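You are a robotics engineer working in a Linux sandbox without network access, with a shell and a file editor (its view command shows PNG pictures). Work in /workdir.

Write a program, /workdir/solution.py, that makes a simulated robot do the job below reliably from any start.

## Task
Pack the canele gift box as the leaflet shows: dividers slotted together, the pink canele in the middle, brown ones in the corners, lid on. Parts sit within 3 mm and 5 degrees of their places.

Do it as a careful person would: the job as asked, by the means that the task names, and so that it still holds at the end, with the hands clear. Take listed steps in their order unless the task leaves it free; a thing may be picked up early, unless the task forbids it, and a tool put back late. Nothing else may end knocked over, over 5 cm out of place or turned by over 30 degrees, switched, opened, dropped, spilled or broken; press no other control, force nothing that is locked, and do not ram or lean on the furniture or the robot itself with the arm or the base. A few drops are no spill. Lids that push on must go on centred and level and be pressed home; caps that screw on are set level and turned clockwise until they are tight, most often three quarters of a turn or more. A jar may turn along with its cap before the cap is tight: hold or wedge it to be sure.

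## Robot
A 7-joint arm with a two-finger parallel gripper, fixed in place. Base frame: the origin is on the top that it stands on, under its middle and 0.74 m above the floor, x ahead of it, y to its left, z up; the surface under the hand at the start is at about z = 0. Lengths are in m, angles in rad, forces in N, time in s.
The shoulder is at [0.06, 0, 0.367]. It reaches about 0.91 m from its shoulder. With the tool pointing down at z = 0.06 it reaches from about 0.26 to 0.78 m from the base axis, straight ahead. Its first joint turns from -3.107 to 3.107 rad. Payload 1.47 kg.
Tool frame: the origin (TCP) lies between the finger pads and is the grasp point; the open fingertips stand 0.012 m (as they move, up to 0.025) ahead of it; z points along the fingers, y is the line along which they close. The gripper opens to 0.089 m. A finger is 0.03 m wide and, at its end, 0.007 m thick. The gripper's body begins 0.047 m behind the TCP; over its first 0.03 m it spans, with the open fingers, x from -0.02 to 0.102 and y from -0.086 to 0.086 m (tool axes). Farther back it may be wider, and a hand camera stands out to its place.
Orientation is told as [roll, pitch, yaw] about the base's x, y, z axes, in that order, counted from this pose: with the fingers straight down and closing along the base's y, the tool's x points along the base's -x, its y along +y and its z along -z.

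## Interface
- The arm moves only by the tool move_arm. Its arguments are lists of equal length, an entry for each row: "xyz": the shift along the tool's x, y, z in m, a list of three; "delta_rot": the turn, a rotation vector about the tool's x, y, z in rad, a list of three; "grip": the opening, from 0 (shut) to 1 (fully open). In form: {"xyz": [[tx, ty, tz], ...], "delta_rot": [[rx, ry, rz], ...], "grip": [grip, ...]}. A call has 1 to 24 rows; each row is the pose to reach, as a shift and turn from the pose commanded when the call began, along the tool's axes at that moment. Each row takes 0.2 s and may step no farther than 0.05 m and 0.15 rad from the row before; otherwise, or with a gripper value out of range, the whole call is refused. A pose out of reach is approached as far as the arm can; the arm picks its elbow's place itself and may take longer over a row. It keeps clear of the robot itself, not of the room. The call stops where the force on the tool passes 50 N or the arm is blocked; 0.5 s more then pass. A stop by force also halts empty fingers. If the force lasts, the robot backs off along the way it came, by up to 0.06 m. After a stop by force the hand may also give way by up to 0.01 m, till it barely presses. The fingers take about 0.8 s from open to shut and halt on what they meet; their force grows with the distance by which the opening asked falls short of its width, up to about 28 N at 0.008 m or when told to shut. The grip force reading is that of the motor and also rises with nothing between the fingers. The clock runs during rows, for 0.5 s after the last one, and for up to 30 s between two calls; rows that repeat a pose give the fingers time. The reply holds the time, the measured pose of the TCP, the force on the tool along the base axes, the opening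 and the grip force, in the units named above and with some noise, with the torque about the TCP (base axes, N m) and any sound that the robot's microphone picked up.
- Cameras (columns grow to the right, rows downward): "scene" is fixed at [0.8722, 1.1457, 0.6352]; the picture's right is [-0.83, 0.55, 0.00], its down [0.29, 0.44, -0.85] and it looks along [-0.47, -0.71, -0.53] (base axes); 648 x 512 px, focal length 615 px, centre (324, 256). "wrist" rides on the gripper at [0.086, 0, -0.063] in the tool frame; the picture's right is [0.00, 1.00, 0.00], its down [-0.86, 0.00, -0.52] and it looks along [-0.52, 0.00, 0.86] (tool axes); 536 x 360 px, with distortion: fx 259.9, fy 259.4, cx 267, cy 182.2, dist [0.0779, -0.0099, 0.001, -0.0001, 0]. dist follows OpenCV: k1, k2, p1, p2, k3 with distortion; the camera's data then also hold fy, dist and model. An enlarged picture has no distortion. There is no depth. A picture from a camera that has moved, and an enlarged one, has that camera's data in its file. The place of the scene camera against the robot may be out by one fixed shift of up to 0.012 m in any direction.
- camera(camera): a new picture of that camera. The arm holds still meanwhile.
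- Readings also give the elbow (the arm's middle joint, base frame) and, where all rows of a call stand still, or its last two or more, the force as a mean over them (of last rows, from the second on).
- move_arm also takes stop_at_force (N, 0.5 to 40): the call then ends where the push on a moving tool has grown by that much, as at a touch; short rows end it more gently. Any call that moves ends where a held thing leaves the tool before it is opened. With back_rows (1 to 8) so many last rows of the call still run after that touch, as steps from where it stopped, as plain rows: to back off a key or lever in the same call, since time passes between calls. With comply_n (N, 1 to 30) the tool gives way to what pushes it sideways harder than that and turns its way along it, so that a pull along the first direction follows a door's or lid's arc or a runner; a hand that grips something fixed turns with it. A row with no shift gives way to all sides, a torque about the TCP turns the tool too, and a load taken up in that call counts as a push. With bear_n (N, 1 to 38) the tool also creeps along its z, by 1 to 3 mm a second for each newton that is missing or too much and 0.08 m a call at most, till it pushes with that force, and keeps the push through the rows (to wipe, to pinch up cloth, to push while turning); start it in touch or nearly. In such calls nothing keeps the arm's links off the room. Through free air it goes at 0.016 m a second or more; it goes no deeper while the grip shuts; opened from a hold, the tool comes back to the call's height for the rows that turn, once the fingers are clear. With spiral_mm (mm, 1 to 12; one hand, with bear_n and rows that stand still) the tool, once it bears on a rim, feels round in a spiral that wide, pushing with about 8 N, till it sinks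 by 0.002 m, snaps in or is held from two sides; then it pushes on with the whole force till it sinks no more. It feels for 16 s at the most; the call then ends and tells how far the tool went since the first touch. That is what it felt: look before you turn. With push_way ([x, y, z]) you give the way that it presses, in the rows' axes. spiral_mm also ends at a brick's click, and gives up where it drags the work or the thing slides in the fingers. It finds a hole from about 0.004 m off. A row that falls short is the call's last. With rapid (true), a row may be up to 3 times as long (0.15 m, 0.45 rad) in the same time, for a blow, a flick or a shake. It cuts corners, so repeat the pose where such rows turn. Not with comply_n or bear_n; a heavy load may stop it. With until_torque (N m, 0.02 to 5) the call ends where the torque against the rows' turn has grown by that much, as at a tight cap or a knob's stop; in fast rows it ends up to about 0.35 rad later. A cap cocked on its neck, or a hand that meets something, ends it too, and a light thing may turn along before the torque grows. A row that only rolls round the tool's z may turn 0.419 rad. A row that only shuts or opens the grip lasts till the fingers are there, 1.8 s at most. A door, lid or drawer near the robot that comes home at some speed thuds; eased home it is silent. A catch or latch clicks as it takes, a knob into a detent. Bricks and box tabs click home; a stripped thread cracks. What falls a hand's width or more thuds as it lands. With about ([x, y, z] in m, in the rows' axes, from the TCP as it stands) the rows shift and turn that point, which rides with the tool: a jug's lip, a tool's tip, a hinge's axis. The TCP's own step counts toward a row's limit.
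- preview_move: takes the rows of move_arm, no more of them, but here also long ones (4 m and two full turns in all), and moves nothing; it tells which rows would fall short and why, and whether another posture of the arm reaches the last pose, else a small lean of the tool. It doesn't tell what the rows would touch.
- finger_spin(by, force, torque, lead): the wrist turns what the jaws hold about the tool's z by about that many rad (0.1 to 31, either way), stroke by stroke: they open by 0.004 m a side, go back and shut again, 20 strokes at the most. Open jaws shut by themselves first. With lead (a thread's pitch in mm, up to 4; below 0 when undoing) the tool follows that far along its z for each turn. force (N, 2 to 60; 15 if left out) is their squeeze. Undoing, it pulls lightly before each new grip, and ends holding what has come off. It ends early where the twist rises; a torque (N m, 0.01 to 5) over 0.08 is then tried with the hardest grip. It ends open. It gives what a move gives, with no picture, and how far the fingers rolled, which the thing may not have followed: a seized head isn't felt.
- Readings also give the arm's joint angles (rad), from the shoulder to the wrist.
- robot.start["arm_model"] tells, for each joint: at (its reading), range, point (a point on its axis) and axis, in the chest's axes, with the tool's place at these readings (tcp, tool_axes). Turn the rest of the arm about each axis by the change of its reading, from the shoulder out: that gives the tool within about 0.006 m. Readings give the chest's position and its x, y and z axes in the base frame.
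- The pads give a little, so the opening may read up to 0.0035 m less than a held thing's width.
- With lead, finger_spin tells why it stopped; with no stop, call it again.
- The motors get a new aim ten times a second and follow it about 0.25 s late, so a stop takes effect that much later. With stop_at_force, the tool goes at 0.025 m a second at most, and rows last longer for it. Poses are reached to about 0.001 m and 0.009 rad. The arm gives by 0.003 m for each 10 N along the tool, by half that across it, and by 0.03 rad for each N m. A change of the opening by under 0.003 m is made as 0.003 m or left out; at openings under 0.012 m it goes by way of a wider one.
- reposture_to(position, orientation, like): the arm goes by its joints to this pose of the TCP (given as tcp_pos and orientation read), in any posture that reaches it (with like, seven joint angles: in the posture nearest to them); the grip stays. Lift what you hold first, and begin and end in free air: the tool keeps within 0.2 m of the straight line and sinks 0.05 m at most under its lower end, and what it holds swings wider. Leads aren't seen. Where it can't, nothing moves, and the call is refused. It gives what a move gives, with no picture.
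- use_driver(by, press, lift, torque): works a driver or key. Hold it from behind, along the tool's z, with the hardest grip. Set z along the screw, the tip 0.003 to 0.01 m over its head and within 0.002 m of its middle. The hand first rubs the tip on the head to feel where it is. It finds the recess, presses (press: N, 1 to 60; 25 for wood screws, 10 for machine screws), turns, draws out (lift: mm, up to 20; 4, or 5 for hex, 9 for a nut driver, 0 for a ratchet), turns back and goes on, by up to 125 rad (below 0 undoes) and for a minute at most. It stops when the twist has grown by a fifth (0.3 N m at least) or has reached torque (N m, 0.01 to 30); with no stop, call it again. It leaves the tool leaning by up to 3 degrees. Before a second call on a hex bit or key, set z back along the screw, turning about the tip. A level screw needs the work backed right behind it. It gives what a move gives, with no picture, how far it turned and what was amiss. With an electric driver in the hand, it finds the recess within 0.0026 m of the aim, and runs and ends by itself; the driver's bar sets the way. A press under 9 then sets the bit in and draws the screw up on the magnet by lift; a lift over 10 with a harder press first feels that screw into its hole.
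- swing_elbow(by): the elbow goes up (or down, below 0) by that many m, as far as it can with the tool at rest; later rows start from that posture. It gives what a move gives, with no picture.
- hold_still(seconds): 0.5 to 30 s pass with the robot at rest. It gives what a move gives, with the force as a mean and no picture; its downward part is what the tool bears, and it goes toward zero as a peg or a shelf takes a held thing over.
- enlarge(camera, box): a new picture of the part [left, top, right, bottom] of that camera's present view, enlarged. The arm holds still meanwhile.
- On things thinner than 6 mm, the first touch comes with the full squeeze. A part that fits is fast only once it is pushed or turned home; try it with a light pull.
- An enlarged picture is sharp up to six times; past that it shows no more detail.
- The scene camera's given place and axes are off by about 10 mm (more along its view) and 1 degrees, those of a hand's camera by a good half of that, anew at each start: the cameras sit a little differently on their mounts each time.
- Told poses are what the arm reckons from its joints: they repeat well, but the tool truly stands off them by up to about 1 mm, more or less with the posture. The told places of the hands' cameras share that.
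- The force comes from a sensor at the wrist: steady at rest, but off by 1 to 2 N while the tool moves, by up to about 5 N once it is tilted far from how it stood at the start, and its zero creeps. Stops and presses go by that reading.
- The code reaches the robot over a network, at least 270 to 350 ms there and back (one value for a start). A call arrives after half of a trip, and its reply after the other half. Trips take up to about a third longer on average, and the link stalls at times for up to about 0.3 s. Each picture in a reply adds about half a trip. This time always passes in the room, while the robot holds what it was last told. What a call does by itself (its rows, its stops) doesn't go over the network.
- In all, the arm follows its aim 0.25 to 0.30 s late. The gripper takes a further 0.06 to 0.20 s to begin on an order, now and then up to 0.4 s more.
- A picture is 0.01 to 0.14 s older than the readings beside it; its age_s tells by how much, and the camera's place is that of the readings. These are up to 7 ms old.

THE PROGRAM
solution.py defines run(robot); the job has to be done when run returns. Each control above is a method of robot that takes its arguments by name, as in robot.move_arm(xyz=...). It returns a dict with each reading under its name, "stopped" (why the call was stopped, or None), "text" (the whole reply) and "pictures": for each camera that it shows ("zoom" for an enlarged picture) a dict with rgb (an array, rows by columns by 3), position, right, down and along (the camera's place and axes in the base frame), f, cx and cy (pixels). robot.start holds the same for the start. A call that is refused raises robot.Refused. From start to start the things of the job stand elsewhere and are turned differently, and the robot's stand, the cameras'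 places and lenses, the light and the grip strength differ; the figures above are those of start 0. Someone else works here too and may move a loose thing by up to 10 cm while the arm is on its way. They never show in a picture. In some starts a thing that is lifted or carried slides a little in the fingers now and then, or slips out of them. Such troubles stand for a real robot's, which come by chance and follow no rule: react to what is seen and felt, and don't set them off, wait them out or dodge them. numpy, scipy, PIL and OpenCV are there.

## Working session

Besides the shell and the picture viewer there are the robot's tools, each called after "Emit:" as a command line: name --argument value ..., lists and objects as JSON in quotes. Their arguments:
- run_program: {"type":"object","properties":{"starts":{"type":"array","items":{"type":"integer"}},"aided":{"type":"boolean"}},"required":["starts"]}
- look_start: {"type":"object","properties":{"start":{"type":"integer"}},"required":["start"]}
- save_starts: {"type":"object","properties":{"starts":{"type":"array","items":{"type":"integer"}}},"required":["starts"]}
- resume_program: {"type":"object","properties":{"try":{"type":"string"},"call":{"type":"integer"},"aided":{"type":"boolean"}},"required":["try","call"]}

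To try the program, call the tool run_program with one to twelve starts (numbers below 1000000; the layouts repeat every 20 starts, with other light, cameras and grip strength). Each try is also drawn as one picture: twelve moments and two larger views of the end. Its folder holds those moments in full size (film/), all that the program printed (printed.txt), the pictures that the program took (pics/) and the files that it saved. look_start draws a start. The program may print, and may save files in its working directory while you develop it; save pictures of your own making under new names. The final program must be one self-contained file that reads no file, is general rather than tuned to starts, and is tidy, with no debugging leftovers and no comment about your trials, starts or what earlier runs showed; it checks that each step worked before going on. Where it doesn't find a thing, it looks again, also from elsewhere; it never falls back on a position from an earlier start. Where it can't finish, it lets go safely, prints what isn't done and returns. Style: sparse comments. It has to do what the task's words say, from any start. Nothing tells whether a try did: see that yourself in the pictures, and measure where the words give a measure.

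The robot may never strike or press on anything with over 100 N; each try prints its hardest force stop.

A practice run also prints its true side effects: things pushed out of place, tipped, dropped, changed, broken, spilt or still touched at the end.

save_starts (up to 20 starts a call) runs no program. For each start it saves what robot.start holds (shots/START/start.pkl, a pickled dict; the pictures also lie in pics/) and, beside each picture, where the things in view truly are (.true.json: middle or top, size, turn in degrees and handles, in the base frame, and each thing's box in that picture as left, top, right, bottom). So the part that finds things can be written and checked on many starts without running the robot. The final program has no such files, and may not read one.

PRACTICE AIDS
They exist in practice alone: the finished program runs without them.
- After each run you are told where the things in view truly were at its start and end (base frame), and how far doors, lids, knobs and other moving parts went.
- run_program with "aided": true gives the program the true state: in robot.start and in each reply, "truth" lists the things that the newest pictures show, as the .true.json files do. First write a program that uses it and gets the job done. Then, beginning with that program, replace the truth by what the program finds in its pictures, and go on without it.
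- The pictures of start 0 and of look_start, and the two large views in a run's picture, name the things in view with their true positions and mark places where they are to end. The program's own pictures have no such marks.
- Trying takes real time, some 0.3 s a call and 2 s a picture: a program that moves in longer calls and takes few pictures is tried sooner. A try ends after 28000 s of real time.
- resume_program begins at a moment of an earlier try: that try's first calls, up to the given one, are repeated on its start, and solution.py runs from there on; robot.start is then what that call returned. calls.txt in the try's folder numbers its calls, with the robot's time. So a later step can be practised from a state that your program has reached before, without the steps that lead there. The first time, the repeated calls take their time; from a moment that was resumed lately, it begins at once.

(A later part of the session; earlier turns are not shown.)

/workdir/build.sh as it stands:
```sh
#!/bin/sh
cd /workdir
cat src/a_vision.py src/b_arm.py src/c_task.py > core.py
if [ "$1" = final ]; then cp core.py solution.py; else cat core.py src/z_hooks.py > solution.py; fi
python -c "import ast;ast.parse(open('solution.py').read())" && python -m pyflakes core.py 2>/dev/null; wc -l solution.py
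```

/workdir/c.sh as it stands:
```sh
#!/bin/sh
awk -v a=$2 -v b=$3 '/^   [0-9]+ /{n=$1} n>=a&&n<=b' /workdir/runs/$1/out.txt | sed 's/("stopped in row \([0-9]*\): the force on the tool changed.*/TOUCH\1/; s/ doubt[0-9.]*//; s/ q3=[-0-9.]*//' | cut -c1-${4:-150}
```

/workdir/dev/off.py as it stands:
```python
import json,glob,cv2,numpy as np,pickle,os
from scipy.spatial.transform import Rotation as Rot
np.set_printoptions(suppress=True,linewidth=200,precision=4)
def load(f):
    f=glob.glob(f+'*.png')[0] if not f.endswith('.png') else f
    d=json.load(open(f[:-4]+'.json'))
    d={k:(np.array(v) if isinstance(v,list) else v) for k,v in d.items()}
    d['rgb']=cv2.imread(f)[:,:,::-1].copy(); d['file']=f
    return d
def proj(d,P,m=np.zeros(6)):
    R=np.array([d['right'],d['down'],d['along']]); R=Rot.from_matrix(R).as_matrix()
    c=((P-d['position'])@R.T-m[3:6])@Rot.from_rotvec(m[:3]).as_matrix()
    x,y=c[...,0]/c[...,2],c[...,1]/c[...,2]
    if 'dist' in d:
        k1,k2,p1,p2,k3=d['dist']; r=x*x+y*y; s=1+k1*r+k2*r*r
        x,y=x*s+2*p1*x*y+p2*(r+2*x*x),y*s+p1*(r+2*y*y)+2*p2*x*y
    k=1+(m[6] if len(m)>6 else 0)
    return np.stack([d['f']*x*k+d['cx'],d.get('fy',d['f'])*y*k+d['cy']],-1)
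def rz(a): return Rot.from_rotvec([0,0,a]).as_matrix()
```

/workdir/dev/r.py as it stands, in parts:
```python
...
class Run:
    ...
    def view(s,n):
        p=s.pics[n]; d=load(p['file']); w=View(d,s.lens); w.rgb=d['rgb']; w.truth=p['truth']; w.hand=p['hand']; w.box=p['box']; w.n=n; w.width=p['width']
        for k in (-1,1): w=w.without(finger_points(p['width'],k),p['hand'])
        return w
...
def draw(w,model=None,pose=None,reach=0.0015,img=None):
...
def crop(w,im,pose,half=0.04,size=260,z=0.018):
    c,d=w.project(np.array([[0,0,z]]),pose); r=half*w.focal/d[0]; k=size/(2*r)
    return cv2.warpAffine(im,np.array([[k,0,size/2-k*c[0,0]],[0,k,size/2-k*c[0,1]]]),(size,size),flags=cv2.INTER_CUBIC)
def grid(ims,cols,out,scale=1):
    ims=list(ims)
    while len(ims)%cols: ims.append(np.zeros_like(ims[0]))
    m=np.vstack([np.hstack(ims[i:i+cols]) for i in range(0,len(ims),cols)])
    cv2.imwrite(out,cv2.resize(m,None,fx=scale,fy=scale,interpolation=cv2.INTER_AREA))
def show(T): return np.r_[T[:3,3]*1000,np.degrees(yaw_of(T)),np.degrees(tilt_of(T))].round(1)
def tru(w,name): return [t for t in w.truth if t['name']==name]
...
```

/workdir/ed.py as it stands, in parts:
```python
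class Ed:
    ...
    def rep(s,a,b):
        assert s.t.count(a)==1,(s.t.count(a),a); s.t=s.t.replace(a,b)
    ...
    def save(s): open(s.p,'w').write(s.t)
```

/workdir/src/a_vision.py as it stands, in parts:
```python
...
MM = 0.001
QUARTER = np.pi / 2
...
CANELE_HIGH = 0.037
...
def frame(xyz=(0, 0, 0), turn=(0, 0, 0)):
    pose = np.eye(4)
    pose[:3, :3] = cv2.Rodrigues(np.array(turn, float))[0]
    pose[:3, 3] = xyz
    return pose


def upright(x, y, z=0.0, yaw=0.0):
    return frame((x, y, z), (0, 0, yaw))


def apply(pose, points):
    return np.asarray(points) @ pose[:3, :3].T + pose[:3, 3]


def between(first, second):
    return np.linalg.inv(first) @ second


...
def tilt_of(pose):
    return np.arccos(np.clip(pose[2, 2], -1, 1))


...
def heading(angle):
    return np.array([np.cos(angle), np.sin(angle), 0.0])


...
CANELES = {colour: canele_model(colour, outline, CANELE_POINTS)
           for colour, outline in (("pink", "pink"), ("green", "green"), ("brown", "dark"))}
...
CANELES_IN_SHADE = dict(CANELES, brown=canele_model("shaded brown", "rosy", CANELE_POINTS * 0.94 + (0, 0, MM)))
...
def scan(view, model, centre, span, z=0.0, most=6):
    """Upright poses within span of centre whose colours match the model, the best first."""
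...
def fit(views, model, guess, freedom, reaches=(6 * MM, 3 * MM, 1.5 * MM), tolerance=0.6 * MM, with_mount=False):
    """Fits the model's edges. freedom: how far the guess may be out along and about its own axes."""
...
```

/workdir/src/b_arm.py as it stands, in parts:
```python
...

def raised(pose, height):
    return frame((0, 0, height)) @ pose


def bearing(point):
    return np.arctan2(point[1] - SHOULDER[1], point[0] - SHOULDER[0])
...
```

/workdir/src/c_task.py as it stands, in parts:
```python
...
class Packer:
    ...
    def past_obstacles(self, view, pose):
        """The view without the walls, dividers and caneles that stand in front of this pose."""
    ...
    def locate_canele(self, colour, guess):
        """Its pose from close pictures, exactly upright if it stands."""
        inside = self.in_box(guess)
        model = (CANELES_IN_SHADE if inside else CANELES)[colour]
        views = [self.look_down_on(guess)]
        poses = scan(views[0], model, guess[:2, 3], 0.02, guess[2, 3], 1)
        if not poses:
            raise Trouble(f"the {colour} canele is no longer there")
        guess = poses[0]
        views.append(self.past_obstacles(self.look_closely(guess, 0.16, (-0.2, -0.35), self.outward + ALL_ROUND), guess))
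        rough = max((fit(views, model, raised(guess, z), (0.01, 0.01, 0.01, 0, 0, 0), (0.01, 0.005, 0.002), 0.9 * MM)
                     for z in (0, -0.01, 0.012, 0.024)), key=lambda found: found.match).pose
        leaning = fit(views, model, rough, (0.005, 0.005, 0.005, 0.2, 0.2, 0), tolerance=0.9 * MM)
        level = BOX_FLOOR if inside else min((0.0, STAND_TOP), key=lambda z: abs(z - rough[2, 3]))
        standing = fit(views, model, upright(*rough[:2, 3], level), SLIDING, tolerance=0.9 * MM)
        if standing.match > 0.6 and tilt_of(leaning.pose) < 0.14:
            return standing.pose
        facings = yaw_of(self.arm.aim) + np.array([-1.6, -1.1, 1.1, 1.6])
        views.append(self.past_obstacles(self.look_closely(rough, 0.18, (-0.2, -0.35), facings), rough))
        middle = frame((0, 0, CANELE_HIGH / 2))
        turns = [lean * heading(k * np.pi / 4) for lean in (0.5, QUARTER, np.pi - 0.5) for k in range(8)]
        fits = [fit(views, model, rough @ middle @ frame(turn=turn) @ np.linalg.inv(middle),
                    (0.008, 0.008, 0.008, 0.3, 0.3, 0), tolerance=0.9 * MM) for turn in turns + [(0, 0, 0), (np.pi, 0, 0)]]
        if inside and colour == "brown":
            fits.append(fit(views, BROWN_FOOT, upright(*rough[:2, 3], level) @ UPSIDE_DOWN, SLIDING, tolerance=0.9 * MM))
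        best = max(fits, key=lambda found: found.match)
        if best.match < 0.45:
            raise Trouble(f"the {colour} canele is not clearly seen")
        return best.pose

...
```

```bash
cd /workdir; cat src/z_hooks.py; cat mkres.py; cat inj.py; cat sc2.py; ls runs | tail -25
```

```text
# ======================= practice hooks (not in the final program)
import pickle as _pickle, sys as _sys, traceback as _tb, functools as _ft
_S = dict(n=0, truth={}, pics=[], clock=0, lens=None)
def _log(*a):
    with open("out.txt", "a") as f: print(*a, file=f)
def _p(T): return "[%.1f %.1f %.1f y%.1f t%.1f]" % (*(T[:3, 3] * 1000), np.degrees(yaw_of(T)), np.degrees(tilt_of(T)))
def _name(model):
    return {id(BOX): "box", id(LID): "lid", **{id(m): "div-" + c for c, m in DIVIDERS.items()}, **{id(m): "can-" + c for c, m in [*CANELES.items(), *CANELES_IN_SHADE.items()]}}.get(id(model), "?")
_TN = {"box": "paulownia box", "lid": "wooden box lid", "div-white": "box divider", "div-red": "box divider", "can-pink": "berry canele", "can-green": "matcha canele", "can-brown": "plain canele"}
_fit = fit
_FITS = []
def fit(views, model, guess, freedom, *a, **k):
    f = _fit(views, model, guess, freedom, *a, **k)
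    fr = _sys._getframe(1); who = fr.f_code.co_name
    while who.startswith("<"): fr = fr.f_back; who = fr.f_code.co_name
    if who == "recognise" and fr.f_back.f_code.co_name == "lid_sits": who = "lid_sits"
    if who in ("recognise", "racked_dividers", "fit_divider", "calibrate", "spot_caneles"): return f
    t = [t for t in getattr(views[-1], "truth", []) if t["name"] == _TN.get(_name(model))]
    s = ""
    if t:
        mid = apply(f.pose, (0, 0, {"box": .016, "lid": .0355, "div": .013, "can": .0185}[_name(model)[:3]]))
        t = min(t, key=lambda t: np.linalg.norm(t["centre"] - mid))
        s = " err %s tyaw %s ttilt %s" % (((mid - t["centre"]) * 1000).round(1), t["yaw"], t["tilt"])
    d = between(guess, f.pose)
    if who != "locate_canele" or len(views) == 2 and freedom[2] < 0.01: _log("     fit#%s %s %s %s d%s m%.2f n%d doubt%.2f%s" % (getattr(views[-1], "n", "?"), who, _name(model), _p(f.pose), (d[:3, 3] * 1000).round(1), f.match, f.count, f.doubt[:2].max() * 1000, s))
    _FITS.append(dict(n=[getattr(v, "n", None) for v in views], who=who, model=_name(model), guess=guess, pose=f.pose, match=f.match))
    return f
_end_on = end_on
def end_on(view, colour, pose):
    r = _end_on(view, colour, pose)
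    _log("     end_on", None if r is None else round(between(pose, r)[0, 3] * 1000, 1))
    return r
class _Proxy:
    def __init__(s, r): s._r = r; s.start = r.start; s.Refused = r.Refused
    def __getattr__(s, name):
        def call(**k):
            try: r = getattr(s._r, name)(**k)
            except s._r.Refused as e:
                _log("   REFUSED", name, e); raise
            _S["n"] += 1
            if name == "preview_move":
                if "would fall short" in r: _log("     preview short:", r["text"][:200].replace("\n", " "))
                return r
            if "truth" in r: _S["truth"] = r["truth"]
            if "tcp_pos" in r:
                extra = [l for l in r["text"].split("\n") if l.split(":")[0] not in ("clock", "tcp_pos", "orientation", "force", "torque", "grip_width", "grip_force", "joint angles", "elbow", "chest position", "chest axes", "mean force", "hardest press of base, trunk or arm so far", "stops so far", "joints allow a turn about the tool's z of")]
                if "leant" in r["text"]: print("LEANT", _S["n"])
                _log("   %d %s t%.0f %s F%s w%.1f/%.1f g%.1f q=%s e%.2f %s %s" % (_S["n"], name[:4], r["clock"], (np.array(r["tcp_pos"]) * 1000).round(1), r["force"], r["grip_width"] * 1000, k["grip"][-1] * 88.8 if "grip" in k else -1, r["grip_force"], ",".join("%.1f" % v for v in r["joint angles"][1:]), r["elbow"][2], ("touch%s" % k["stop_at_force"]) if "stop_at_force" in k else "", (r["stopped"], extra) if r["stopped"] or extra else ""))
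            return r
        return call
_look = Packer.look
def _look2(self, *a, **k):
    v = _look(self, *a, **k); v.n = _S["n"]; v.truth = _S["truth"]
    _S["pics"].append(dict(n=v.n, hand=self.arm.pose.copy(), width=self.arm.width, truth=v.truth, box=self.box, who=[f.name for f in _tb.extract_stack()[-5:-1]]))
    return v
Packer.look = _look2
def _wrap(name):
    f = getattr(Packer, name)
    @_ft.wraps(f)
    def g(self, *a, **k):
        _log("STEP", name, *[x for x in a if isinstance(x, str)])
        try: r = f(self, *a, **k)
        except Trouble as e:
            _log("TROUBLE", name, e, "call", _S["n"]); print("T", _S["n"], name, e); raise
        if name == "get_bearings":
            _log("  mount", (self.lens.mount[:3, 3] * 1000).round(1), (turn_of(self.lens.mount) * 1000).round(1), "box", _p(self.box), "leaflet", self.leaflet is not None and _p(self.leaflet), self.last_seen)
        _S["lens"] = (self.lens.mount, self.lens.tint); _S["leaflet"] = self.leaflet
        return r
    setattr(Packer, name, g)
for _n in ("get_bearings", "pack_divider", "pack_canele", "move_canele", "lay_lid_aside", "lay_across_corner", "take_upright", "fetch_lying", "check_caneles", "pack_lid"): _wrap(_n)
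def _final():
    pics = [p for p in _S["pics"] if "inspect" in p["who"] and p["truth"]]
    boxes = [f for f in _FITS if f["model"] == "box"]
    if not pics: return
    p = pics[-1]; B = [f for f in boxes if f["n"] == [p["n"]]][-1]["pose"]
    out = []; B = B.copy()
    for t in p["truth"]:
        if t["name"] == "paulownia box": B[:2, 3] = t["centre"][:2]
    for t in p["truth"]:
        l = apply(np.linalg.inv(B), t["centre"]) * 1000
        if t["name"].endswith(" canele") and abs(l[:2]).max() < 90:
            out.append("%.1f" % np.linalg.norm(l - np.r_[54.4 * np.round(l[:2] / 54.4), 24.5]) + ("t%d" % t["tilt"] if t["tilt"] > 1 else ""))
    print("off", " ".join(out), "calls", _S["n"])
_loc = Packer.locate_canele
def _loc2(self, colour, guess):
    k = len(_FITS)
    try: r = _loc(self, colour, guess)
    except Trouble:
        _log("   LOCATE failed, best", max([f["match"] for f in _FITS[k + 6:]], default=0)); raise
    mid = apply(r, (0, 0, .0185)); T = [t for t in _S["truth"] if t["name"] == _TN["can-" + colour]]
    t = min(T, key=lambda t: np.linalg.norm(t["centre"] - mid)) if T else None
    _log("   LOCATED", _p(r), "m%.2f" % [f["match"] for f in _FITS[k:] if f["pose"] is r][0], t and ("err", ((mid - t["centre"]) * 1000).round(1), "true", t["centre"], "tilt", t["tilt"]))
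    return r
Packer.locate_canele = _loc2
_fd = fit_divider
def fit_divider(views, colour, guess):
    f = _fd(views, colour, guess); mid = apply(f.pose, (0, 0, .013)); T = [t for t in _S["truth"] if t["name"] == "box divider"]
    t = min(T, key=lambda t: np.linalg.norm(t["centre"] - mid)) if T else None
    _FITS.append(dict(n=[v.n for v in views], who="fit_divider", model="div-" + colour, guess=guess, pose=f.pose, match=f.match))
    b = apply(np.linalg.inv(_S["pics"][-1]["box"]), mid) * 1000
    _log("   DIVIDER", colour, b.round(), "yaw %.0f tilt %.0f m%.2f" % (np.degrees(wrap(yaw_of(f.pose) - yaw_of(_S["pics"][-1]["box"]))), np.degrees(tilt_of(f.pose)), f.match), t and ("err", ((mid - t["centre"]) * 1000).round(1), "tilt", t["tilt"]))
    return f
_run = run
def _inject(robot): return robot
#INJECT
def run(robot):
    np.set_printoptions(suppress=True, linewidth=200, precision=3)
    try:
        _run(_Proxy(_inject(robot)))
    except Exception:
        _log(_tb.format_exc()); print(_tb.format_exc()[-600:])
    _final()
    _pickle.dump(dict(pics=_S["pics"], lens=_S["lens"], leaflet=_S.get("leaflet"), wrist=_S.get("wrist"), fits=_FITS), open("log.pkl", "wb"))
"""mkres.py RUN CALL CODE: builds a solution.py that goes on from that call with the packer's state restored."""
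import sys, base64, pickle, subprocess
subprocess.run('./build.sh',shell=True,cwd='/workdir')
log=pickle.load(open('/workdir/runs/%s/log.pkl'%sys.argv[1],'rb')); call=int(sys.argv[2]); code=sys.argv[3]
p=[p for p in log['pics'] if p['n']<=call][-1]
st=pickle.load(open('/workdir/shots/0/start.pkl','rb'))
S=dict(arm_model=st['arm_model'],chest=list(st['chest position']),mount=log['lens'][0].tolist(),tint=list(map(float,log['lens'][1])),box=p['box'].tolist(),leaflet=log['leaflet'].tolist(),call=call)
src=open('/workdir/solution.py').read()
src=src.replace('#INJECT','''_R = _pickle.loads(__import__("base64").b64decode(%r))
def _run(robot):
    robot.start = dict(robot.start, arm_model=_R["arm_model"], pictures=robot._r.camera(camera="wrist")["pictures"])
    robot.start["chest position"] = _R["chest"]; _S["n"] = _R["call"]
    P = Packer(robot); arm = P.arm
    P.lens.mount = np.array(_R["mount"]); P.lens.tint = np.array(_R["tint"])
    P.box = np.array(_R["box"]); P.leaflet = np.array(_R["leaflet"]); _S["lens"] = (P.lens.mount, P.lens.tint); _S["leaflet"] = P.leaflet
    P.last_seen = dict(canele=apply(P.box, (0, -0.25, 0.01)), divider=apply(P.box, (0, 0.2, 0.01)), lid=apply(P.box, (0, 0.38, 0)))
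    if arm.holding: arm.opening = 0 if arm.squeeze > 15 else 0.0297
'''%base64.b64encode(pickle.dumps(S,2)).decode()+''.join('    '+l+'\n' for l in code.split('\n')))
open('/workdir/solution.py','w').write(src)
"""inj.py FILE: builds solution.py with the practice scenario in FILE and a way to drop what is carried."""
import sys, subprocess
subprocess.run('./build.sh',shell=True,cwd='/workdir')
base='''
_D = dict(chance=lambda: 0.0, rng=None)
_move = Arm.move
def _move2(self, goal, step=0.045, opening=None, touch=None, eased=False):
    if _D["rng"] is None: _D["rng"] = np.random.default_rng(int(abs(self.robot.start["tcp_pos"][0]) * 1e4 + self.robot.start["pictures"]["wrist"]["rgb"].sum()) % 99991)
    if self.holding and not touch and apart(goal, self.aim) > 0.06 and _D["rng"].random() < _D["chance"]():
        poses = self.path(self.aim, goal, step, eased)[:22]
        k = int(_D["rng"].integers(1, len(poses) + 1))
        rows = self.rows(poses[:k + 2]); wide = min(1, (self.width + 0.012) / FULL_OPENING)
        rows["grip"] = [g if i < k - 1 else wide for i, g in enumerate(rows["grip"])]
        self.read(self.robot.move_arm(**rows)); self.aim = poses[:k + 2][-1]
        self.grip(self.opening)
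        _log("INJECTED drop row", k, "of", len(poses)); print("DROP", _S["n"], k, len(poses))
        raise Trouble("the move was stopped: the held thing left the tool (injected)")
    return _move(self, goal, step, opening, touch, eased)
Arm.move = _move2
'''
s=open('/workdir/solution.py').read().replace('#INJECT',base+open(sys.argv[1]).read())
open('/workdir/solution.py','w').write(s)
_D["on"] = False; _D["left"] = 0
_fc = Packer.fetch_canele
def _fc2(self, colour):
    _D["chance"] = lambda: 0.0
    held = _fc(self, colour)
    if _D["left"] > 0 and _D["rng"].random() < 0.45:
        _D["left"] -= 1; _D["chance"] = lambda: 1.0
    return held
Packer.fetch_canele = _fc2
_lg = Packer.let_go
def _lg2(self):
    _D["chance"] = lambda: 0.0
    return _lg(self)
Packer.let_go = _lg2
_sc = Packer.set_canele
def _sc2(self, goal):
    _D["chance"] = lambda: 0.0
    return _sc(self, goal)
Packer.set_canele = _sc2
_D["left"] = 3
034_start34
034_start36
035_start29
036_start31
037_start120
037_start121
037_start122
037_start123
037_start124
037_start125
037_start126
037_start127
037_start128
037_start129
038_start123
039_start130
039_start131
039_start132
039_start133
039_start134
039_start135
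039_start136
039_start137
039_start138
039_start139
```

```bash
cd /workdir; cat > dev/h10.py <<'E'
from r import *
import time
R=Run('039_start139')
class P(Packer):
    def __init__(s,box): s.box=box; s.caneles=[]; s.packed={}
ims=[]
for ns in ((360,363,365),(426,429,431)):
    ws=[R.view(n) for n in ns]; p=P(ws[0].box)
    t=min(tru(ws[0],'plain canele'),key=lambda t:np.linalg.norm(np.array(t['centre'])-[.384,.276,.019]))
    g=upright(*t['centre'][:2],0.01)
    for name,model in (('dark',CANELES['brown']),('rosy',CANELES_IN_SHADE['brown'])):
        poses=scan(ws[0],CANELES['brown'],g[:2,3],0.02,0.01,1)
        guess=poses[0]
        views=[ws[0],p.past_obstacles(ws[1],guess)]
        rough=max((fit(views, CANELES['brown'], raised(guess, z), (0.01, 0.01, 0.01, 0, 0, 0), (0.01, 0.005, 0.002), 0.9 * MM) for z in (0, -0.01, 0.012, 0.024)), key=lambda f: f.match).pose
        views.append(p.past_obstacles(ws[2],rough))
        middle = frame((0, 0, CANELE_HIGH / 2))
        turns = [lean * heading(k * np.pi / 4) for lean in (0.5, QUARTER, np.pi - 0.5) for k in range(8)]
        rough2=max((fit(views, model, raised(guess, z), (0.01, 0.01, 0.01, 0, 0, 0), (0.01, 0.005, 0.002), 0.9 * MM) for z in (0, -0.01, 0.012, 0.024)), key=lambda f: f.match).pose
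        for nm,st in (('rough',rough),('rough2',rough2),('level',upright(*rough[:2,3],0.01)),('guess',guess)):
            t0=time.time()
            fits=[fit(views, model, st @ middle @ frame(turn=turn) @ np.linalg.inv(middle),(0.008, 0.008, 0.008, 0.3, 0.3, 0), tolerance=0.9 * MM) for turn in turns + [(0, 0, 0), (np.pi, 0, 0)]]
            b=max(fits,key=lambda f:f.match)
            print(ns[0],name,nm,show(st),'m%.2f'%b.match,b.count,((apply(b.pose,(0,0,.0185))-t['centre'])*1000).round(1),np.degrees(tilt_of(b.pose)).round(),np.degrees(np.arctan2(b.pose[1,2],b.pose[0,2])).round(),'%.1fs'%(time.time()-t0))
            if nm=='rough2': ims+=[crop(w,draw(w,model,b.pose),upright(*t['centre'][:2],0),size=220) for w in views]
grid(ims,6,'/workdir/m1.png')
E
python dev/h10.py
```

```text
360 dark rough [382.2 271.8  28.2   0.    0. ] m0.41 45 [-3.7 -2.7 19.4] 93.0 13.0 0.7s
360 dark rough2 [380.6 271.6  24.9   0.    0. ] m0.44 48 [-3.6 -2.6 18.7] 94.0 13.0 0.7s
360 dark level [382.2 271.8  10.    0.    0. ] m0.55 59 [-1.3 -0.6  6.9] 94.0 -82.0 0.7s
360 dark guess [382. 270.  10.   0.   0.] m0.40 40 [-1.6 -2.3  5.4] 31.0 3.0 0.7s
360 rosy rough [382.2 271.8  28.2   0.    0. ] m0.41 45 [ 0.5 -1.8 17.7] 13.0 -83.0 0.6s
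360 rosy rough2 [385.3 273.6   8.2   0.    0. ] m0.67 74 [ 0.5 -0.   2.9] 82.0 96.0 0.6s
360 rosy level [382.2 271.8  10.    0.    0. ] m0.67 74 [ 0.2 -0.3  2.8] 82.0 98.0 0.6s
360 rosy guess [382. 270.  10.   0.   0.] m0.65 72 [ 0.2 -0.3  2.8] 82.0 98.0 0.6s
426 dark rough [383.4 272.5  30.7   0.    0. ] m0.38 41 [-4.5 -2.2 25.6] 92.0 98.0 0.7s
426 dark rough2 [381.3 272.8  36.7   0.    0. ] m0.38 36 [-2.6 -2.6 37.5] 4.0 116.0 0.7s
426 dark level [383.4 272.5  10.    0.    0. ] m0.57 63 [-0.4 -1.5  3.1] 89.0 -80.0 0.7s
426 dark guess [382. 270.  10.   0.   0.] m0.41 46 [-0.9 -1.7  9.8] 42.0 9.0 0.7s
426 rosy rough [383.4 272.5  30.7   0.    0. ] m0.38 42 [ 0.2 -2.3 27.1] 16.0 -159.0 0.7s
426 rosy rough2 [382.5 272.8   3.1   0.    0. ] m0.76 83 [0.4 0.5 2.8] 77.0 96.0 0.6s
426 rosy level [383.4 272.5  10.    0.    0. ] m0.67 76 [ 0.4 -2.1  3.7] 84.0 -79.0 0.6s
426 rosy guess [382. 270.  10.   0.   0.] m0.65 74 [ 0.3 -2.1  3.8] 83.0 -80.0 0.6s
```

View /workdir/m1.png

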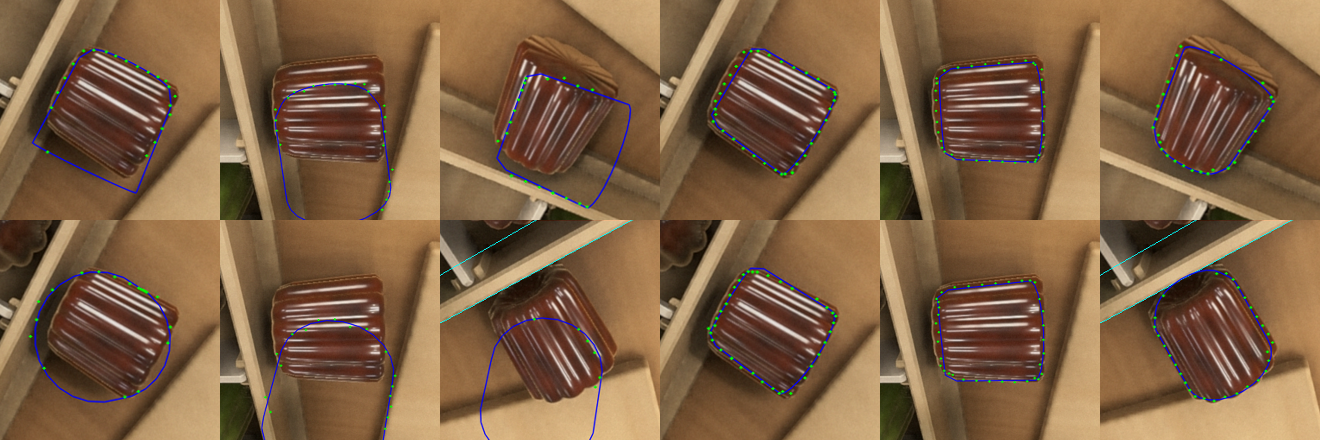

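```bash
cd /workdir; cp -r src src_v7; cat > t47.py <<'E'
from ed import Ed
e=Ed('src/a_vision.py')
e.rep('''def fit_divider(views, colour, guess):''','''def place_canele(views, model, guess):
    """A canele's rough place, as if it stood upright."""
    return max((fit(views, model, raised(guess, z), (0.01, 0.01, 0.01, 0, 0, 0), (0.01, 0.005, 0.002), 0.9 * MM)
                for z in (0, -0.01, 0.012, 0.024)), key=lambda found: found.match).pose


def fit_fallen_canele(views, model, rough):
    middle = frame((0, 0, CANELE_HIGH / 2))
    turns = [lean * heading(k * np.pi / 4) for lean in (0.5, QUARTER, np.pi - 0.5) for k in range(8)]
    guesses = [rough @ middle @ frame(turn=turn) @ np.linalg.inv(middle) for turn in turns + [(0, 0, 0), (np.pi, 0, 0)]]
    return max((fit(views, model, guess, (0.008, 0.008, 0.008, 0.3, 0.3, 0), tolerance=0.9 * MM) for guess in guesses),
               key=lambda found: found.match)


def fit_divider(views, colour, guess):''')
e.rep('''def between(first, second):''','''def raised(pose, height):
    return frame((0, 0, height)) @ pose


def between(first, second):''')
e.save()
e=Ed('src/b_arm.py')
e.rep('''def raised(pose, height):
    return frame((0, 0, height)) @ pose


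''','')
e.save()
e=Ed('src/c_task.py')
e.rep('''        rough = max((fit(views, model, raised(guess, z), (0.01, 0.01, 0.01, 0, 0, 0), (0.01, 0.005, 0.002), 0.9 * MM)
                     for z in (0, -0.01, 0.012, 0.024)), key=lambda found: found.match).pose
''','''        rough = place_canele(views, model, guess)
''')
e.rep('''        middle = frame((0, 0, CANELE_HIGH / 2))
        turns = [lean * heading(k * np.pi / 4) for lean in (0.5, QUARTER, np.pi - 0.5) for k in range(8)]
        fits = [fit(views, model, rough @ middle @ frame(turn=turn) @ np.linalg.inv(middle),
                    (0.008, 0.008, 0.008, 0.3, 0.3, 0), tolerance=0.9 * MM) for turn in turns + [(0, 0, 0), (np.pi, 0, 0)]]
''','''        shaded = CANELES_IN_SHADE[colour]
        fits = [fit_fallen_canele(views, model, rough), fit_fallen_canele(views, shaded, place_canele(views, shaded, guess))]
''')
e.save()
E
python t47.py; sed -i 's/if who in ("recognise", "racked_dividers", "fit_divider", "calibrate", "spot_caneles"): return f/if who in ("recognise", "racked_dividers", "fit_divider", "calibrate", "spot_caneles"): return f\n    if who in ("place_canele", "fit_fallen_canele"): who = "locate_canele"/' src/z_hooks.py; ./build.sh; grep -n "STEP\|LOCATED" runs/039_start139/out.txt | awk 'NR<45' | cut -c1-150
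```

```text
1669 solution.py
1:STEP get_bearings
13:STEP pack_divider white
34:STEP pack_divider white
59:STEP pack_divider red
97:STEP pack_divider red
123:STEP pack_canele
132:   LOCATED [375.1 205.6 10.0 y0.0 t0.0] m0.97 ('err', array([ 0.1,  0.6, -0.5]), 'true', [0.375, 0.205, 0.029], 'tilt', 0)
151:STEP pack_canele
158:   LOCATED [300.0 205.4 10.0 y0.0 t0.0] m0.94 ('err', array([ 0. ,  0.4, -0.5]), 'true', [0.3, 0.205, 0.029], 'tilt', 0)
176:STEP pack_canele
185:   LOCATED [300.3 130.5 10.0 y0.0 t0.0] m0.94 ('err', array([ 0.3,  0.5, -0.5]), 'true', [0.3, 0.13, 0.029], 'tilt', 0)
204:STEP pack_canele
210:   LOCATED [375.1 130.4 10.0 y0.0 t0.0] m0.95 ('err', array([ 0.1,  0.4, -0.5]), 'true', [0.375, 0.13, 0.029], 'tilt', 0)
230:STEP pack_canele
239:   LOCATED [367.3 20.0 10.0 y0.0 t0.0] m0.90 ('err', array([ 0.3,  0. , -0.5]), 'true', [0.367, 0.02, 0.029], 'tilt', 0)
248:STEP pack_canele
264:   LOCATED [388.0 83.2 10.0 y0.0 t0.0] m0.92 ('err', array([-0. ,  0.2, -0.5]), 'true', [0.388, 0.083, 0.029], 'tilt', 0)
284:STEP pack_canele
293:   LOCATED [224.4 205.2 10.0 y0.0 t0.0] m0.71 ('err', array([-0.6,  0.2, -0.5]), 'true', [0.225, 0.205, 0.029], 'tilt', 0)
311:STEP pack_canele
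320:   LOCATED [224.9 130.3 10.0 y0.0 t0.0] m0.82 ('err', array([-0.1,  0.3, -0.5]), 'true', [0.225, 0.13, 0.029], 'tilt', 0)
321:STEP move_canele brown
339:   LOCATED [375.2 130.3 10.0 y0.0 t0.0] m0.71 ('err', array([ 0.2,  0.3, -0.5]), 'true', [0.375, 0.13, 0.029], 'tilt', 0)
357:STEP pack_canele
365:   LOCATED [299.8 55.0 10.0 y0.0 t0.0] m0.69 ('err', array([-0.2, -0. , -0.5]), 'true', [0.3, 0.055, 0.029], 'tilt', 0)
374:STEP pack_canele
394:STEP pack_canele
410:   LOCATED [224.9 55.3 10.0 y0.0 t0.0] m0.77 ('err', array([-0.1,  0.3, -0.5]), 'true', [0.225, 0.055, 0.029], 'tilt', 0)
411:STEP move_canele brown
431:   LOCATED [375.1 130.2 10.0 y0.0 t0.0] m0.69 ('err', array([ 0.1,  0.2, -0.5]), 'true', [0.375, 0.13, 0.029], 'tilt', 0)
451:STEP pack_canele
464:STEP pack_canele
483:STEP pack_canele
518:STEP pack_canele
553:STEP pack_canele
588:STEP pack_canele
623:STEP pack_canele
```

```bash
cd /workdir; python mkres.py 039_start139 346 'P.packed = {k: CANELE_PLACES[k] for k in range(7)}; P.slotted = list(DIVIDER_PLACES)
P.vacated = [np.array(v) for v in [(.375,.205,.01),(.3,.205,.01),(.3,.13,.01),(.375,.13,.01),(.367,.02,.01),(.388,.083,.01),(.225,.205,.01),(.375,.13,.01),(.3,.055,.01)]]
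P.last_seen["canele"] = np.mean(P.vacated, 0)
P.persist(P.pack_canele, 7); P.persist(P.pack_canele, 8); P.persist(P.check_caneles)'
```

```text
1669 solution.py
```

Emit:
resume_program --try "039_start139" --call 346 --aided true

```text
start 139: the program ran to its end; ended at 932 s after 149 calls; force stops 0; side effects: none; picture: runs/040_start139/film.png
truly, at the start (base frame, m): paulownia box middle [0.326, 0.381, 0.016], turned 99.0 degrees; box divider middle [0.276, 0.535, 0.023], turned -177.0 degrees; box divider middle [0.274, 0.569, 0.023], turned -177.0 degrees; box divider middle [0.272, 0.603, 0.023], turned -177.0 degrees; box divider middle [0.271, 0.637, 0.023], turned -177.0 degrees; plain canele middle [0.225, 0.055, 0.029], turned 90.0 degrees; plain canele middle [0.225, 0.13, 0.029], turned 107.0 degrees; plain canele middle [0.225, 0.205, 0.029], turned 124.0 degrees; plain canele middle [0.3, 0.055, 0.029], turned 141.0 degrees; matcha canele middle [0.3, 0.13, 0.029], turned 158.0 degrees; matcha canele middle [0.3, 0.205, 0.029], turned 175.0 degrees; matcha canele middle [0.367, 0.02, 0.029], turned 115.0 degrees; matcha canele middle [0.375, 0.13, 0.029], turned -151.0 degrees; berry canele middle [0.375, 0.205, 0.029], turned -134.0 degrees; wooden box lid middle [0.227, 0.786, 0.036], turned 95.0 degrees; canele board middle [0.3, 0.13, 0.005], turned 90.0 degrees
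truly, at the end (base frame, m): paulownia box middle [0.327, 0.379, 0.016], turned 100.0 degrees; box divider middle [0.354, 0.383, 0.019], turned -80.0 degrees; box divider middle [0.3, 0.374, 0.019], turned -80.0 degrees; box divider middle [0.332, 0.352, 0.019], turned -170.0 degrees; box divider middle [0.322, 0.405, 0.019], turned -170.0 degrees; plain canele middle [0.282, 0.315, 0.025], turned 83.0 degrees; plain canele middle [0.265, 0.423, 0.025], turned 99.0 degrees; plain canele middle [0.372, 0.441, 0.025], turned 124.0 degrees; plain canele middle [0.389, 0.333, 0.025], turned 167.0 degrees; matcha canele middle [0.38, 0.387, 0.025], turned 158.0 degrees; matcha canele middle [0.318, 0.432, 0.025], turned 175.0 degrees; matcha canele middle [0.337, 0.325, 0.025], turned 115.0 degrees; matcha canele middle [0.274, 0.369, 0.025], turned -152.0 degrees; berry canele middle [0.328, 0.379, 0.025], turned -134.0 degrees; wooden box lid middle [0.227, 0.786, 0.036], turned 95.0 degrees; canele box leaflet middle [0.061, 0.431, 0.133], turned 91.0 degrees
off 1.4 1.0 1.0 1.7 1.3 0.8 1.1 1.2 1.1 calls 494
```

```bash
cd /workdir; grep -n "STEP\|LOCATE\|TROUBLE" runs/040_start139/out.txt | cut -c1-170; ./c.sh 040_start139 362 385 150
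```

```text
1:STEP pack_canele
10:   LOCATED [387.9 257.5 20.0 y8.4 t82.5] m0.72 ('err', array([ 1.2, -0.4,  3.5]), 'true', [0.384, 0.276, 0.019], 'tilt', 87)
11:STEP move_canele brown
33:   LOCATED [298.8 204.6 27.1 y9.4 t89.9] m0.89 ('err', array([-0.2, -0.1,  0.1]), 'true', [0.296, 0.223, 0.027], 'tilt', 94)
34:STEP move_canele brown
55:   LOCATED [374.4 132.4 10.0 y0.0 t0.0] m0.73 ('err', array([ 0.4,  0.4, -0.5]), 'true', [0.374, 0.132, 0.029], 'tilt', 0)
91:STEP pack_canele
100:   LOCATED [224.8 55.2 10.0 y0.0 t0.0] m0.76 ('err', array([-0.2,  0.2, -0.5]), 'true', [0.225, 0.055, 0.029], 'tilt', 0)
101:STEP move_canele brown
121:   LOCATED [374.9 129.8 10.0 y0.0 t0.0] m0.68 ('err', array([-0.1, -0.2, -0.5]), 'true', [0.375, 0.13, 0.029], 'tilt', 0)
157:STEP check_caneles
   362 move t677 [296.3 223.  145.2] F[-0.7, 0.8, -0.9] w35.6/33.7 g6.0 q=-0.1,0.0,2.8,-0.0,0.5,0.6 e0.66  
   363 move t679 [296.7 223.5 125.5] F[-0.5, 0.5, -0.9] w35.6/33.7 g6.0 q=-0.0,0.0,2.8,-0.0,0.4,0.6 e0.66  
   364 move t680 [296.7 223.   85.4] F[-0.5, 0.4, -1.1] w35.6/33.7 g6.2 q=0.2,0.0,2.8,-0.0,0.2,0.6 e0.65  
   365 move t682 [296.6 222.8  70.6] F[-0.6, 0.6, -1.0] w35.6/33.7 g5.9 q=0.2,0.0,2.8,-0.0,0.2,0.6 e0.64 touch3 
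   366 move t685 [296.8 223.2  65.5] F[-0.4, 0.5, -0.9] w35.6/33.7 g5.7 q=0.2,0.0,2.7,-0.0,0.2,0.6 e0.64 touch2.5 
   367 move t686 [296.7 223.1  65.5] F[-0.4, 0.4, -0.7] w41.3/41.0 g0.0 q=0.2,0.0,2.7,-0.0,0.2,0.6 e0.64  
   368 move t688 [296.3 222.7  85.7] F[-0.3, 0.4, -0.8] w41.3/41.0 g0.0 q=0.2,0.0,2.8,-0.0,0.2,0.6 e0.65  
   369 move t689 [296.  222.3 126.2] F[-0.5, 0.9, -0.9] w41.3/41.0 g0.1 q=-0.0,0.0,2.8,-0.0,0.4,0.6 e0.66  
   370 move t691 [297.  222.9 145.6] F[-0.4, 0.2, -1.0] w41.3/41.0 g0.1 q=-0.1,0.0,2.8,0.0,0.5,0.6 e0.66  
   371 move t693 [243.4 236.  111.4] F[-0.4, 0.5, -0.7] w44.0/43.0 g0.0 q=-0.0,0.4,2.8,-1.0,0.4,2.3 e0.66  
   372 repo t694 [242.3 235.4 111.3] F[-0.4, 0.5, -0.8] w44.0/-1.0 g0.1 q=-0.0,0.4,2.8,-1.0,0.4,2.3 e0.66  
   374 move t698 [283.3 227.  102. ] F[-0.7, 0.3, -1.0] w44.0/43.0 g0.1 q=0.1,0.3,2.7,0.1,0.5,0.5 e0.65  
   375 repo t699 [283.2 227.  102.5] F[-0.6, 0.4, -0.9] w44.0/-1.0 g0.1 q=0.1,-0.0,2.6,0.2,0.5,0.4 e0.65  
     fit#376 locate_canele can-brown [295.7 221.3 4.7 y0.2 t11.4] d[ 0.7 -4.5 -2.7] m0.49 n36 err [-0.8  1.9 -4.2] tyaw -166.0 ttilt 94
     fit#376 locate_canele can-brown [294.9 225.7 10.0 y0.0 t0.0] d[ 0.  -0.1  0. ] m0.37 n23 err [-1.1  2.7  1.5] tyaw -166.0 ttilt 94
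   377 move t702 [293.8 222.3 115.5] F[-0.7, 0.5, -0.9] w44.0/43.0 g0.2 q=0.1,0.0,2.6,-0.2,0.6,-0.3 e0.65  
   LOCATED [298.8 204.6 27.1 y9.4 t89.9] m0.89 ('err', array([-0.2, -0.1,  0.1]), 'true', [0.296, 0.223, 0.027], 'tilt', 94)
STEP move_canele brown
   379 move t706 [290.6 249.7  80.9] F[-0.8, 0.5, -0.9] w44.0/43.0 g0.0 q=0.2,0.1,2.6,-0.4,0.5,-0.5 e0.64  
   380 move t711 [291.8 249.4  42.8] F[-0.6, 0.4, -0.6] w44.0/43.0 g0.1 q=0.4,0.0,2.6,-0.5,0.4,-0.4 e0.62 touch3 
   381 move t712 [291.6 249.2  40.6] F[-0.6, 0.6, -0.9] w44.0/43.0 g0.1 q=0.4,0.0,2.6,-0.5,0.4,-0.4 e0.62 touch3 
   382 move t714 [291.7 249.2  40.7] F[-0.6, 0.4, -0.6] w31.6/29.7 g5.5 q=0.4,0.0,2.6,-0.5,0.4,-0.4 e0.62  
   383 move t716 [291.2 248.8 111. ] F[-0.5, 0.4, -1.0] w31.6/29.7 g5.4 q=0.1,0.1,2.6,-0.3,0.6,-0.6 e0.65  
   384 move t718 [371.8 136.8 144.9] F[-0.5, 0.4, -1.2] w31.6/29.7 g5.7 q=-0.0,-0.1,2.7,-0.0,0.5,-1.7 e0.66  
   385 move t722 [370.6 136.1 124.9] F[-0.4, 0.4, -1.2] w31.6/29.7 g5.6 q=0.4,-0.2,2.3,0.9,1.2,-2.8 e0.61  
```

```bash
cd /workdir; cat runs/039_start138/printed.txt; grep -n "STEP\|TROUBLE\|mount" runs/039_start138/out.txt | cut -c1-250; python - <<'E'
import pickle
L=pickle.load(open('/workdir/runs/039_start138/log.pkl','rb'))
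last=None
for p in L['pics']:
    for t in p['truth'] or []:
        if 'leaflet' in t['name']:
            c=(tuple(t['centre']),t['yaw'],t['tilt'])
            if c!=last: print(p['n'],c,p['who'])
            last=c; ln=p['n']
            print(ln,end=' ')
E
```

```text
T 175 pack_canele the move was stopped: stopped in row 5: the held thing left the tool; the commanded pose is now the measured one
T 198 move_canele the move was stopped: stopped in row 8: the held thing left the tool; the commanded pose is now the measured one
T 198 pack_canele the move was stopped: stopped in row 8: the held thing left the tool; the commanded pose is now the measured one
T 218 pack_canele the move was stopped: stopped in row 5: the held thing left the tool; the commanded pose is now the measured one
The gift box is packed.
off 0.9 1.6 0.9 0.9 0.6 0.8 1.2 0.6 0.5 calls 441
1:STEP get_bearings
13:  mount [ 5.1 -1.   0.2] [-3.1 -6.   2.8] box [284.6 379.6 0.0 y-12.8 t0.0] leaflet [154.6 361.6 0.0 y0.8 t0.0] {'canele': array([0.299, 0.206, 0.01 ])}
14:STEP pack_divider white
35:STEP pack_divider white
57:STEP pack_divider red
78:STEP pack_divider red
101:STEP pack_canele
128:STEP pack_canele
153:STEP pack_canele
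179:STEP pack_canele
190:TROUBLE pack_canele the move was stopped: stopped in row 5: the held thing left the tool; the commanded pose is now the measured one call 175
193:STEP pack_canele
209:STEP move_canele green
214:TROUBLE move_canele the move was stopped: stopped in row 8: the held thing left the tool; the commanded pose is now the measured one call 198
215:TROUBLE pack_canele the move was stopped: stopped in row 8: the held thing left the tool; the commanded pose is now the measured one call 198
217:STEP pack_canele
236:TROUBLE pack_canele the move was stopped: stopped in row 5: the held thing left the tool; the commanded pose is now the measured one call 218
239:STEP pack_canele
274:STEP pack_canele
300:STEP pack_canele
326:STEP pack_canele
336:STEP move_canele brown
376:STEP pack_canele
403:STEP pack_canele
411:STEP move_canele brown
451:STEP check_caneles
454:STEP pack_lid
3 ((0.061, 0.431, 0.133), 91.0, 0) ['persist', 'g', 'get_bearings', 'find_box']
3 5 8 13 28 29 36 55 73 93 116 118 139 141 163 165 180 183 185 203 206 208 223 226 228 251 254 276 278 302 345 348 373 417 ((0.055, 0.434, 0.133), 90.0, 0) ['pack_canele', 'canele_in_cell', 'inspect', 'look_at']
417 419 433 441 
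```

```bash
cd /workdir; ./c.sh 039_start138 372 418 130
```

```text
   372 move t680 [226.7 392.9 191.8] F[0.5, -0.6, -0.3] w88.9/88.8 g0.1 q=0.1,0.1,2.4,-0.6,0.7,2.0 e0.65  
     fit#373 track_box box [284.9 380.0 0.0 y-13.1 t0.0] d[0.6 0.  0. ] m1.00 n52 err [-0.1 -0.   0. ] tyaw 77.0 ttilt 0
     fit#371 canele_in_cell can-brown [325.4 314.2 6.0 y-13.1 t0.0] d[-0.  -0.5  0. ] m0.92 n22 err [-0.6  0.2 -0.5] tyaw 142.0 tt
     fit#371 canele_in_cell can-brown [325.5 314.2 6.0 y0.0 t0.0] d[-0.  -0.5  0. ] m0.96 n23 err [-0.5  0.2 -0.5] tyaw 142.0 ttil
STEP pack_canele
   374 move t682 [300.2 147.  255.2] F[0.6, -0.4, -0.2] w88.9/88.8 g0.0 q=-0.8,-0.3,2.9,-0.5,0.9,1.3 e0.61  
   376 move t686 [228.2  90.9 110.6] F[0.7, -0.4, -0.3] w43.1/43.0 g0.1 q=-0.2,0.1,3.0,-0.5,0.6,2.7 e0.66  
   378 move t692 [232.5  35.6 102.2] F[0.7, -0.6, 0.1] w43.1/43.0 g0.0 q=-0.8,-1.6,2.9,-1.0,1.0,1.0 e0.56  
   379 repo t694 [232.7  35.1 102.5] F[0.3, -0.3, -0.4] w43.1/-1.0 g0.1 q=-0.1,-0.0,3.0,0.2,0.6,0.2 e0.67  
     fit#380 locate_canele can-brown [232.5 35.3 9.2 y0.0 t1.9] d[-1.   0.3 -0.3] m0.82 n51 err [-0.8  0.2 -1.3] tyaw -57.0 ttilt 
     fit#380 locate_canele can-brown [233.8 35.0 10.0 y0.0 t0.0] d[ 0.3 -0.1  0. ] m0.79 n49 err [-0.2 -0.  -0.5] tyaw -57.0 ttilt
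   LOCATED [233.8 35.0 10.0 y0.0 t0.0] m0.79 ('err', array([-0.2, -0. , -0.5]), 'true', [0.234, 0.035, 0.029], 'tilt', 0)
STEP move_canele brown
   381 move t696 [236.3  34.5  76.9] F[1.2, -0.8, -1.1] w43.1/43.0 g0.1 q=0.0,-0.0,3.0,0.3,0.5,0.1 e0.66  
   382 move t699 [236.1  34.7  61.2] F[0.5, -0.3, -0.3] w43.1/43.0 g0.1 q=0.1,-0.0,3.0,0.3,0.4,0.1 e0.65 touch3 
   383 move t700 [235.9  34.6  61.3] F[0.4, -0.5, 0.1] w31.7/29.7 g5.6 q=0.1,-0.0,3.0,0.3,0.4,0.1 e0.65  
   384 move t703 [235.6  34.3 131.6] F[0.4, -0.3, -0.8] w31.7/29.7 g6.1 q=-0.3,-0.0,3.0,0.1,0.8,0.2 e0.66  
   385 move t706 [377.4 205.6 141.5] F[0.7, -0.4, -0.5] w31.7/29.7 g5.4 q=0.1,0.2,2.6,-0.0,0.5,0.8 e0.66  
   386 move t708 [377.3 205.8 122. ] F[0.5, -0.3, -0.9] w31.7/29.7 g5.2 q=0.3,0.2,2.3,0.2,0.8,0.5 e0.63  
   387 move t710 [376.9 205.   80.6] F[0.8, -0.2, -0.3] w31.7/29.7 g5.4 q=0.4,0.2,2.3,0.2,0.7,0.5 e0.62  
   388 move t712 [376.9 205.   66.8] F[0.4, -0.4, -0.7] w31.7/29.7 g5.6 q=0.4,0.2,2.3,0.2,0.7,0.5 e0.61 touch3 
   389 move t714 [377.3 205.3  61.6] F[-0.2, -0.3, 1.3] w31.7/29.7 g5.4 q=0.5,0.2,2.3,0.2,0.7,0.5 e0.61 touch2.5 
   390 move t716 [376.  205.2  60.4] F[0.2, -0.3, -0.5] w41.1/41.0 g0.1 q=0.5,0.2,2.3,0.2,0.6,0.5 e0.61  
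   391 move t718 [376.6 205.2  80.8] F[0.4, -0.2, -0.2] w41.1/41.0 g0.0 q=0.4,0.2,2.3,0.2,0.7,0.5 e0.62  
   392 move t719 [376.  205.1 121.3] F[0.3, -0.8, -0.3] w41.1/41.0 g0.0 q=0.3,0.2,2.3,0.2,0.8,0.5 e0.63  
   393 move t720 [377.2 205.8 141.6] F[0.3, -0.5, -0.4] w41.1/41.0 g0.1 q=0.1,0.2,2.6,-0.0,0.5,0.8 e0.66  
   394 move t723 [317.6 188.4 111. ] F[0.5, -0.5, -0.6] w41.1/43.0 g0.0 q=0.1,0.1,2.8,-1.9,0.1,2.1 e0.66  
   395 repo t727 [318.4 188.6 112.1] F[0.8, -0.4, -0.1] w41.1/-1.0 g0.1 q=0.1,-0.0,3.0,0.8,-0.3,-0.1 e0.65  
   397 move t731 [361.9 210.6 100.4] F[0.5, -0.7, -0.2] w41.1/43.0 g0.0 q=0.5,-1.1,2.4,0.9,0.8,0.1 e0.61  
   398 repo t733 [362.3 210.7 101.9] F[0.4, -0.8, -0.5] w41.1/-1.0 g0.1 q=0.2,-0.0,2.5,0.3,0.6,0.5 e0.64  
     fit#399 locate_canele can-brown [373.3 206.0 9.4 y0.0 t3.8] d[-1.7  0.3 -0.2] m0.76 n47 err [-0.5  0.8 -1.1] tyaw -54.0 ttilt
     fit#399 locate_canele can-brown [375.2 205.6 10.0 y0.0 t0.0] d[ 0.2 -0.   0. ] m0.73 n45 err [ 0.2  0.6 -0.5] tyaw -54.0 ttil
   LOCATED [375.2 205.6 10.0 y0.0 t0.0] m0.73 ('err', array([ 0.2,  0.6, -0.5]), 'true', [0.375, 0.205, 0.029], 'tilt', 0)
   400 move t735 [374.9 205.7  76.5] F[0.6, -0.9, -0.4] w41.1/43.0 g0.0 q=0.3,-0.1,2.6,0.1,0.3,0.7 e0.63  
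   401 move t738 [374.5 205.6  60. ] F[0.5, -0.6, -0.4] w41.1/43.0 g0.0 q=0.4,-0.1,2.6,0.1,0.2,0.7 e0.62 touch3 
   402 move t739 [374.5 205.7  60.2] F[0.2, -0.6, 0.1] w31.9/29.7 g5.8 q=0.4,-0.1,2.6,0.1,0.2,0.7 e0.62  
   403 move t741 [374.8 205.4 109.8] F[0.8, -0.6, -0.9] w31.9/29.7 g5.5 q=0.2,-0.1,2.6,0.1,0.4,0.8 e0.65  
   404 move t744 [291.3 323.  111.7] F[0.5, -0.5, -0.5] w31.9/29.7 g6.2 q=0.2,-0.0,2.5,-0.0,0.4,1.2 e0.64  
     fit#405 track_box box [284.7 380.3 0.0 y-13.1 t0.0] d[-0.2  0.3  0. ] m0.91 n43 err [-0.3  0.3  0. ] tyaw 77.0 ttilt 0
   406 move t746 [218.3 339.4 100.8] F[0.4, -0.7, -0.8] w31.9/29.7 g6.2 q=0.2,0.0,2.6,-0.0,0.3,1.4 e0.64  
   407 move t750 [219.4 339.5  60.9] F[0.5, -0.6, -0.6] w31.9/29.7 g5.8 q=0.3,0.0,2.6,-0.1,0.2,1.4 e0.62 touch3 
   408 move t752 [219.  339.4  56.8] F[0.4, -0.5, -0.8] w31.9/29.7 g5.8 q=0.4,0.0,2.6,-0.1,0.2,1.4 e0.62 touch2.5 
   409 move t754 [219.  339.4  56.8] F[0.4, -0.3, -0.4] w41.6/41.0 g0.1 q=0.4,0.0,2.6,-0.1,0.2,1.4 e0.62  
   410 move t756 [218.9 339.4  76.6] F[0.6, -0.5, -0.3] w41.6/41.0 g0.1 q=0.3,0.0,2.6,-0.0,0.3,1.4 e0.63  
   411 move t757 [218.9 338.9  89.9] F[0.6, -0.8, -0.5] w41.6/41.0 g0.1 q=0.2,0.0,2.6,-0.0,0.3,1.4 e0.64  
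   412 move t761 [205.8 282.1 107. ] F[0.3, -0.6, -1.0] w41.6/43.0 g0.0 q=0.2,0.7,2.6,-2.7,-0.1,2.2 e0.64  
   413 repo t764 [205.5 282.2 107.1] F[0.6, -0.3, -0.3] w41.6/-1.0 g0.0 q=0.1,-0.0,3.0,-0.6,-0.3,0.1 e0.65  
   415 move t769 [228.  393.5 191.5] F[0.4, -0.6, -0.5] w88.4/88.8 g0.0 q=0.2,-1.2,2.4,-0.2,0.7,1.7 e0.65  
   416 repo t772 [226.9 394.4 191.4] F[0.6, -0.4, -0.3] w88.4/-1.0 g0.1 q=0.1,0.0,2.4,-0.5,0.7,2.0 e0.65  
     fit#417 track_box box [284.6 380.0 0.0 y-13.1 t0.0] d[-0.1 -0.4  0. ] m1.00 n52 err [-0.4 -0.   0. ] tyaw 77.0 ttilt 0
     fit#414 canele_in_cell can-brown [218.8 339.9 6.0 y-13.1 t0.0] d[-0.6  0.5  0. ] m0.88 n21 err [-0.2  0.9 -0.5] tyaw -55.0 tt
     fit#414 canele_in_cell can-brown [219.0 340.3 6.0 y0.0 t0.0] d[1.7 0.9 0. ] m0.96 n23 err [-0.   1.3 -0.5] tyaw -55.0 ttilt 0
STEP check_caneles
   418 move t773 [226.5 392.9 191.1] F[0.3, -0.5, -0.6] w88.4/88.8 g0.1 q=0.1,0.0,2.4,-0.5,0.7,2.0 e0.65  
     fit#419 track_box box [284.7 380.1 0.0 y-13.1 t0.0] d[0.  0.2 0. ] m1.00 n52 err [-0.3  0.1  0. ] tyaw 77.0 ttilt 0
STEP pack_lid
```

```bash
cd /workdir; python mkres.py 039_start138 405 'def leaf(tag):
    r = robot._r.camera(camera="scene"); print(tag, [(t["centre"], t["yaw"], t["tilt"]) for t in r["truth"] if "leaflet" in t["name"]], np.round(arm.joints, 2))
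leaf("405")
_mv = Arm.move
def mv(self, *a, **k):
    r = _mv(self, *a, **k); leaf("move %d" % _S["n"]); return r
Arm.move = mv
_tp = Arm.take_posture
def tp(self, *a, **k):
    r = _tp(self, *a, **k); leaf("repo %d" % _S["n"]); return r
Arm.take_posture = tp
colour, place = CANELE_PLACES[8]
held = np.linalg.inv(canele_grasp(np.eye(4), 0, 0))
goal = P.canele_home(place, held)
arm.move(raised(goal, 0.045), 0.02, eased=True)
P.set_canele(goal)
P.canele_in_cell(colour, place)'
```

```text
1669 solution.py
```

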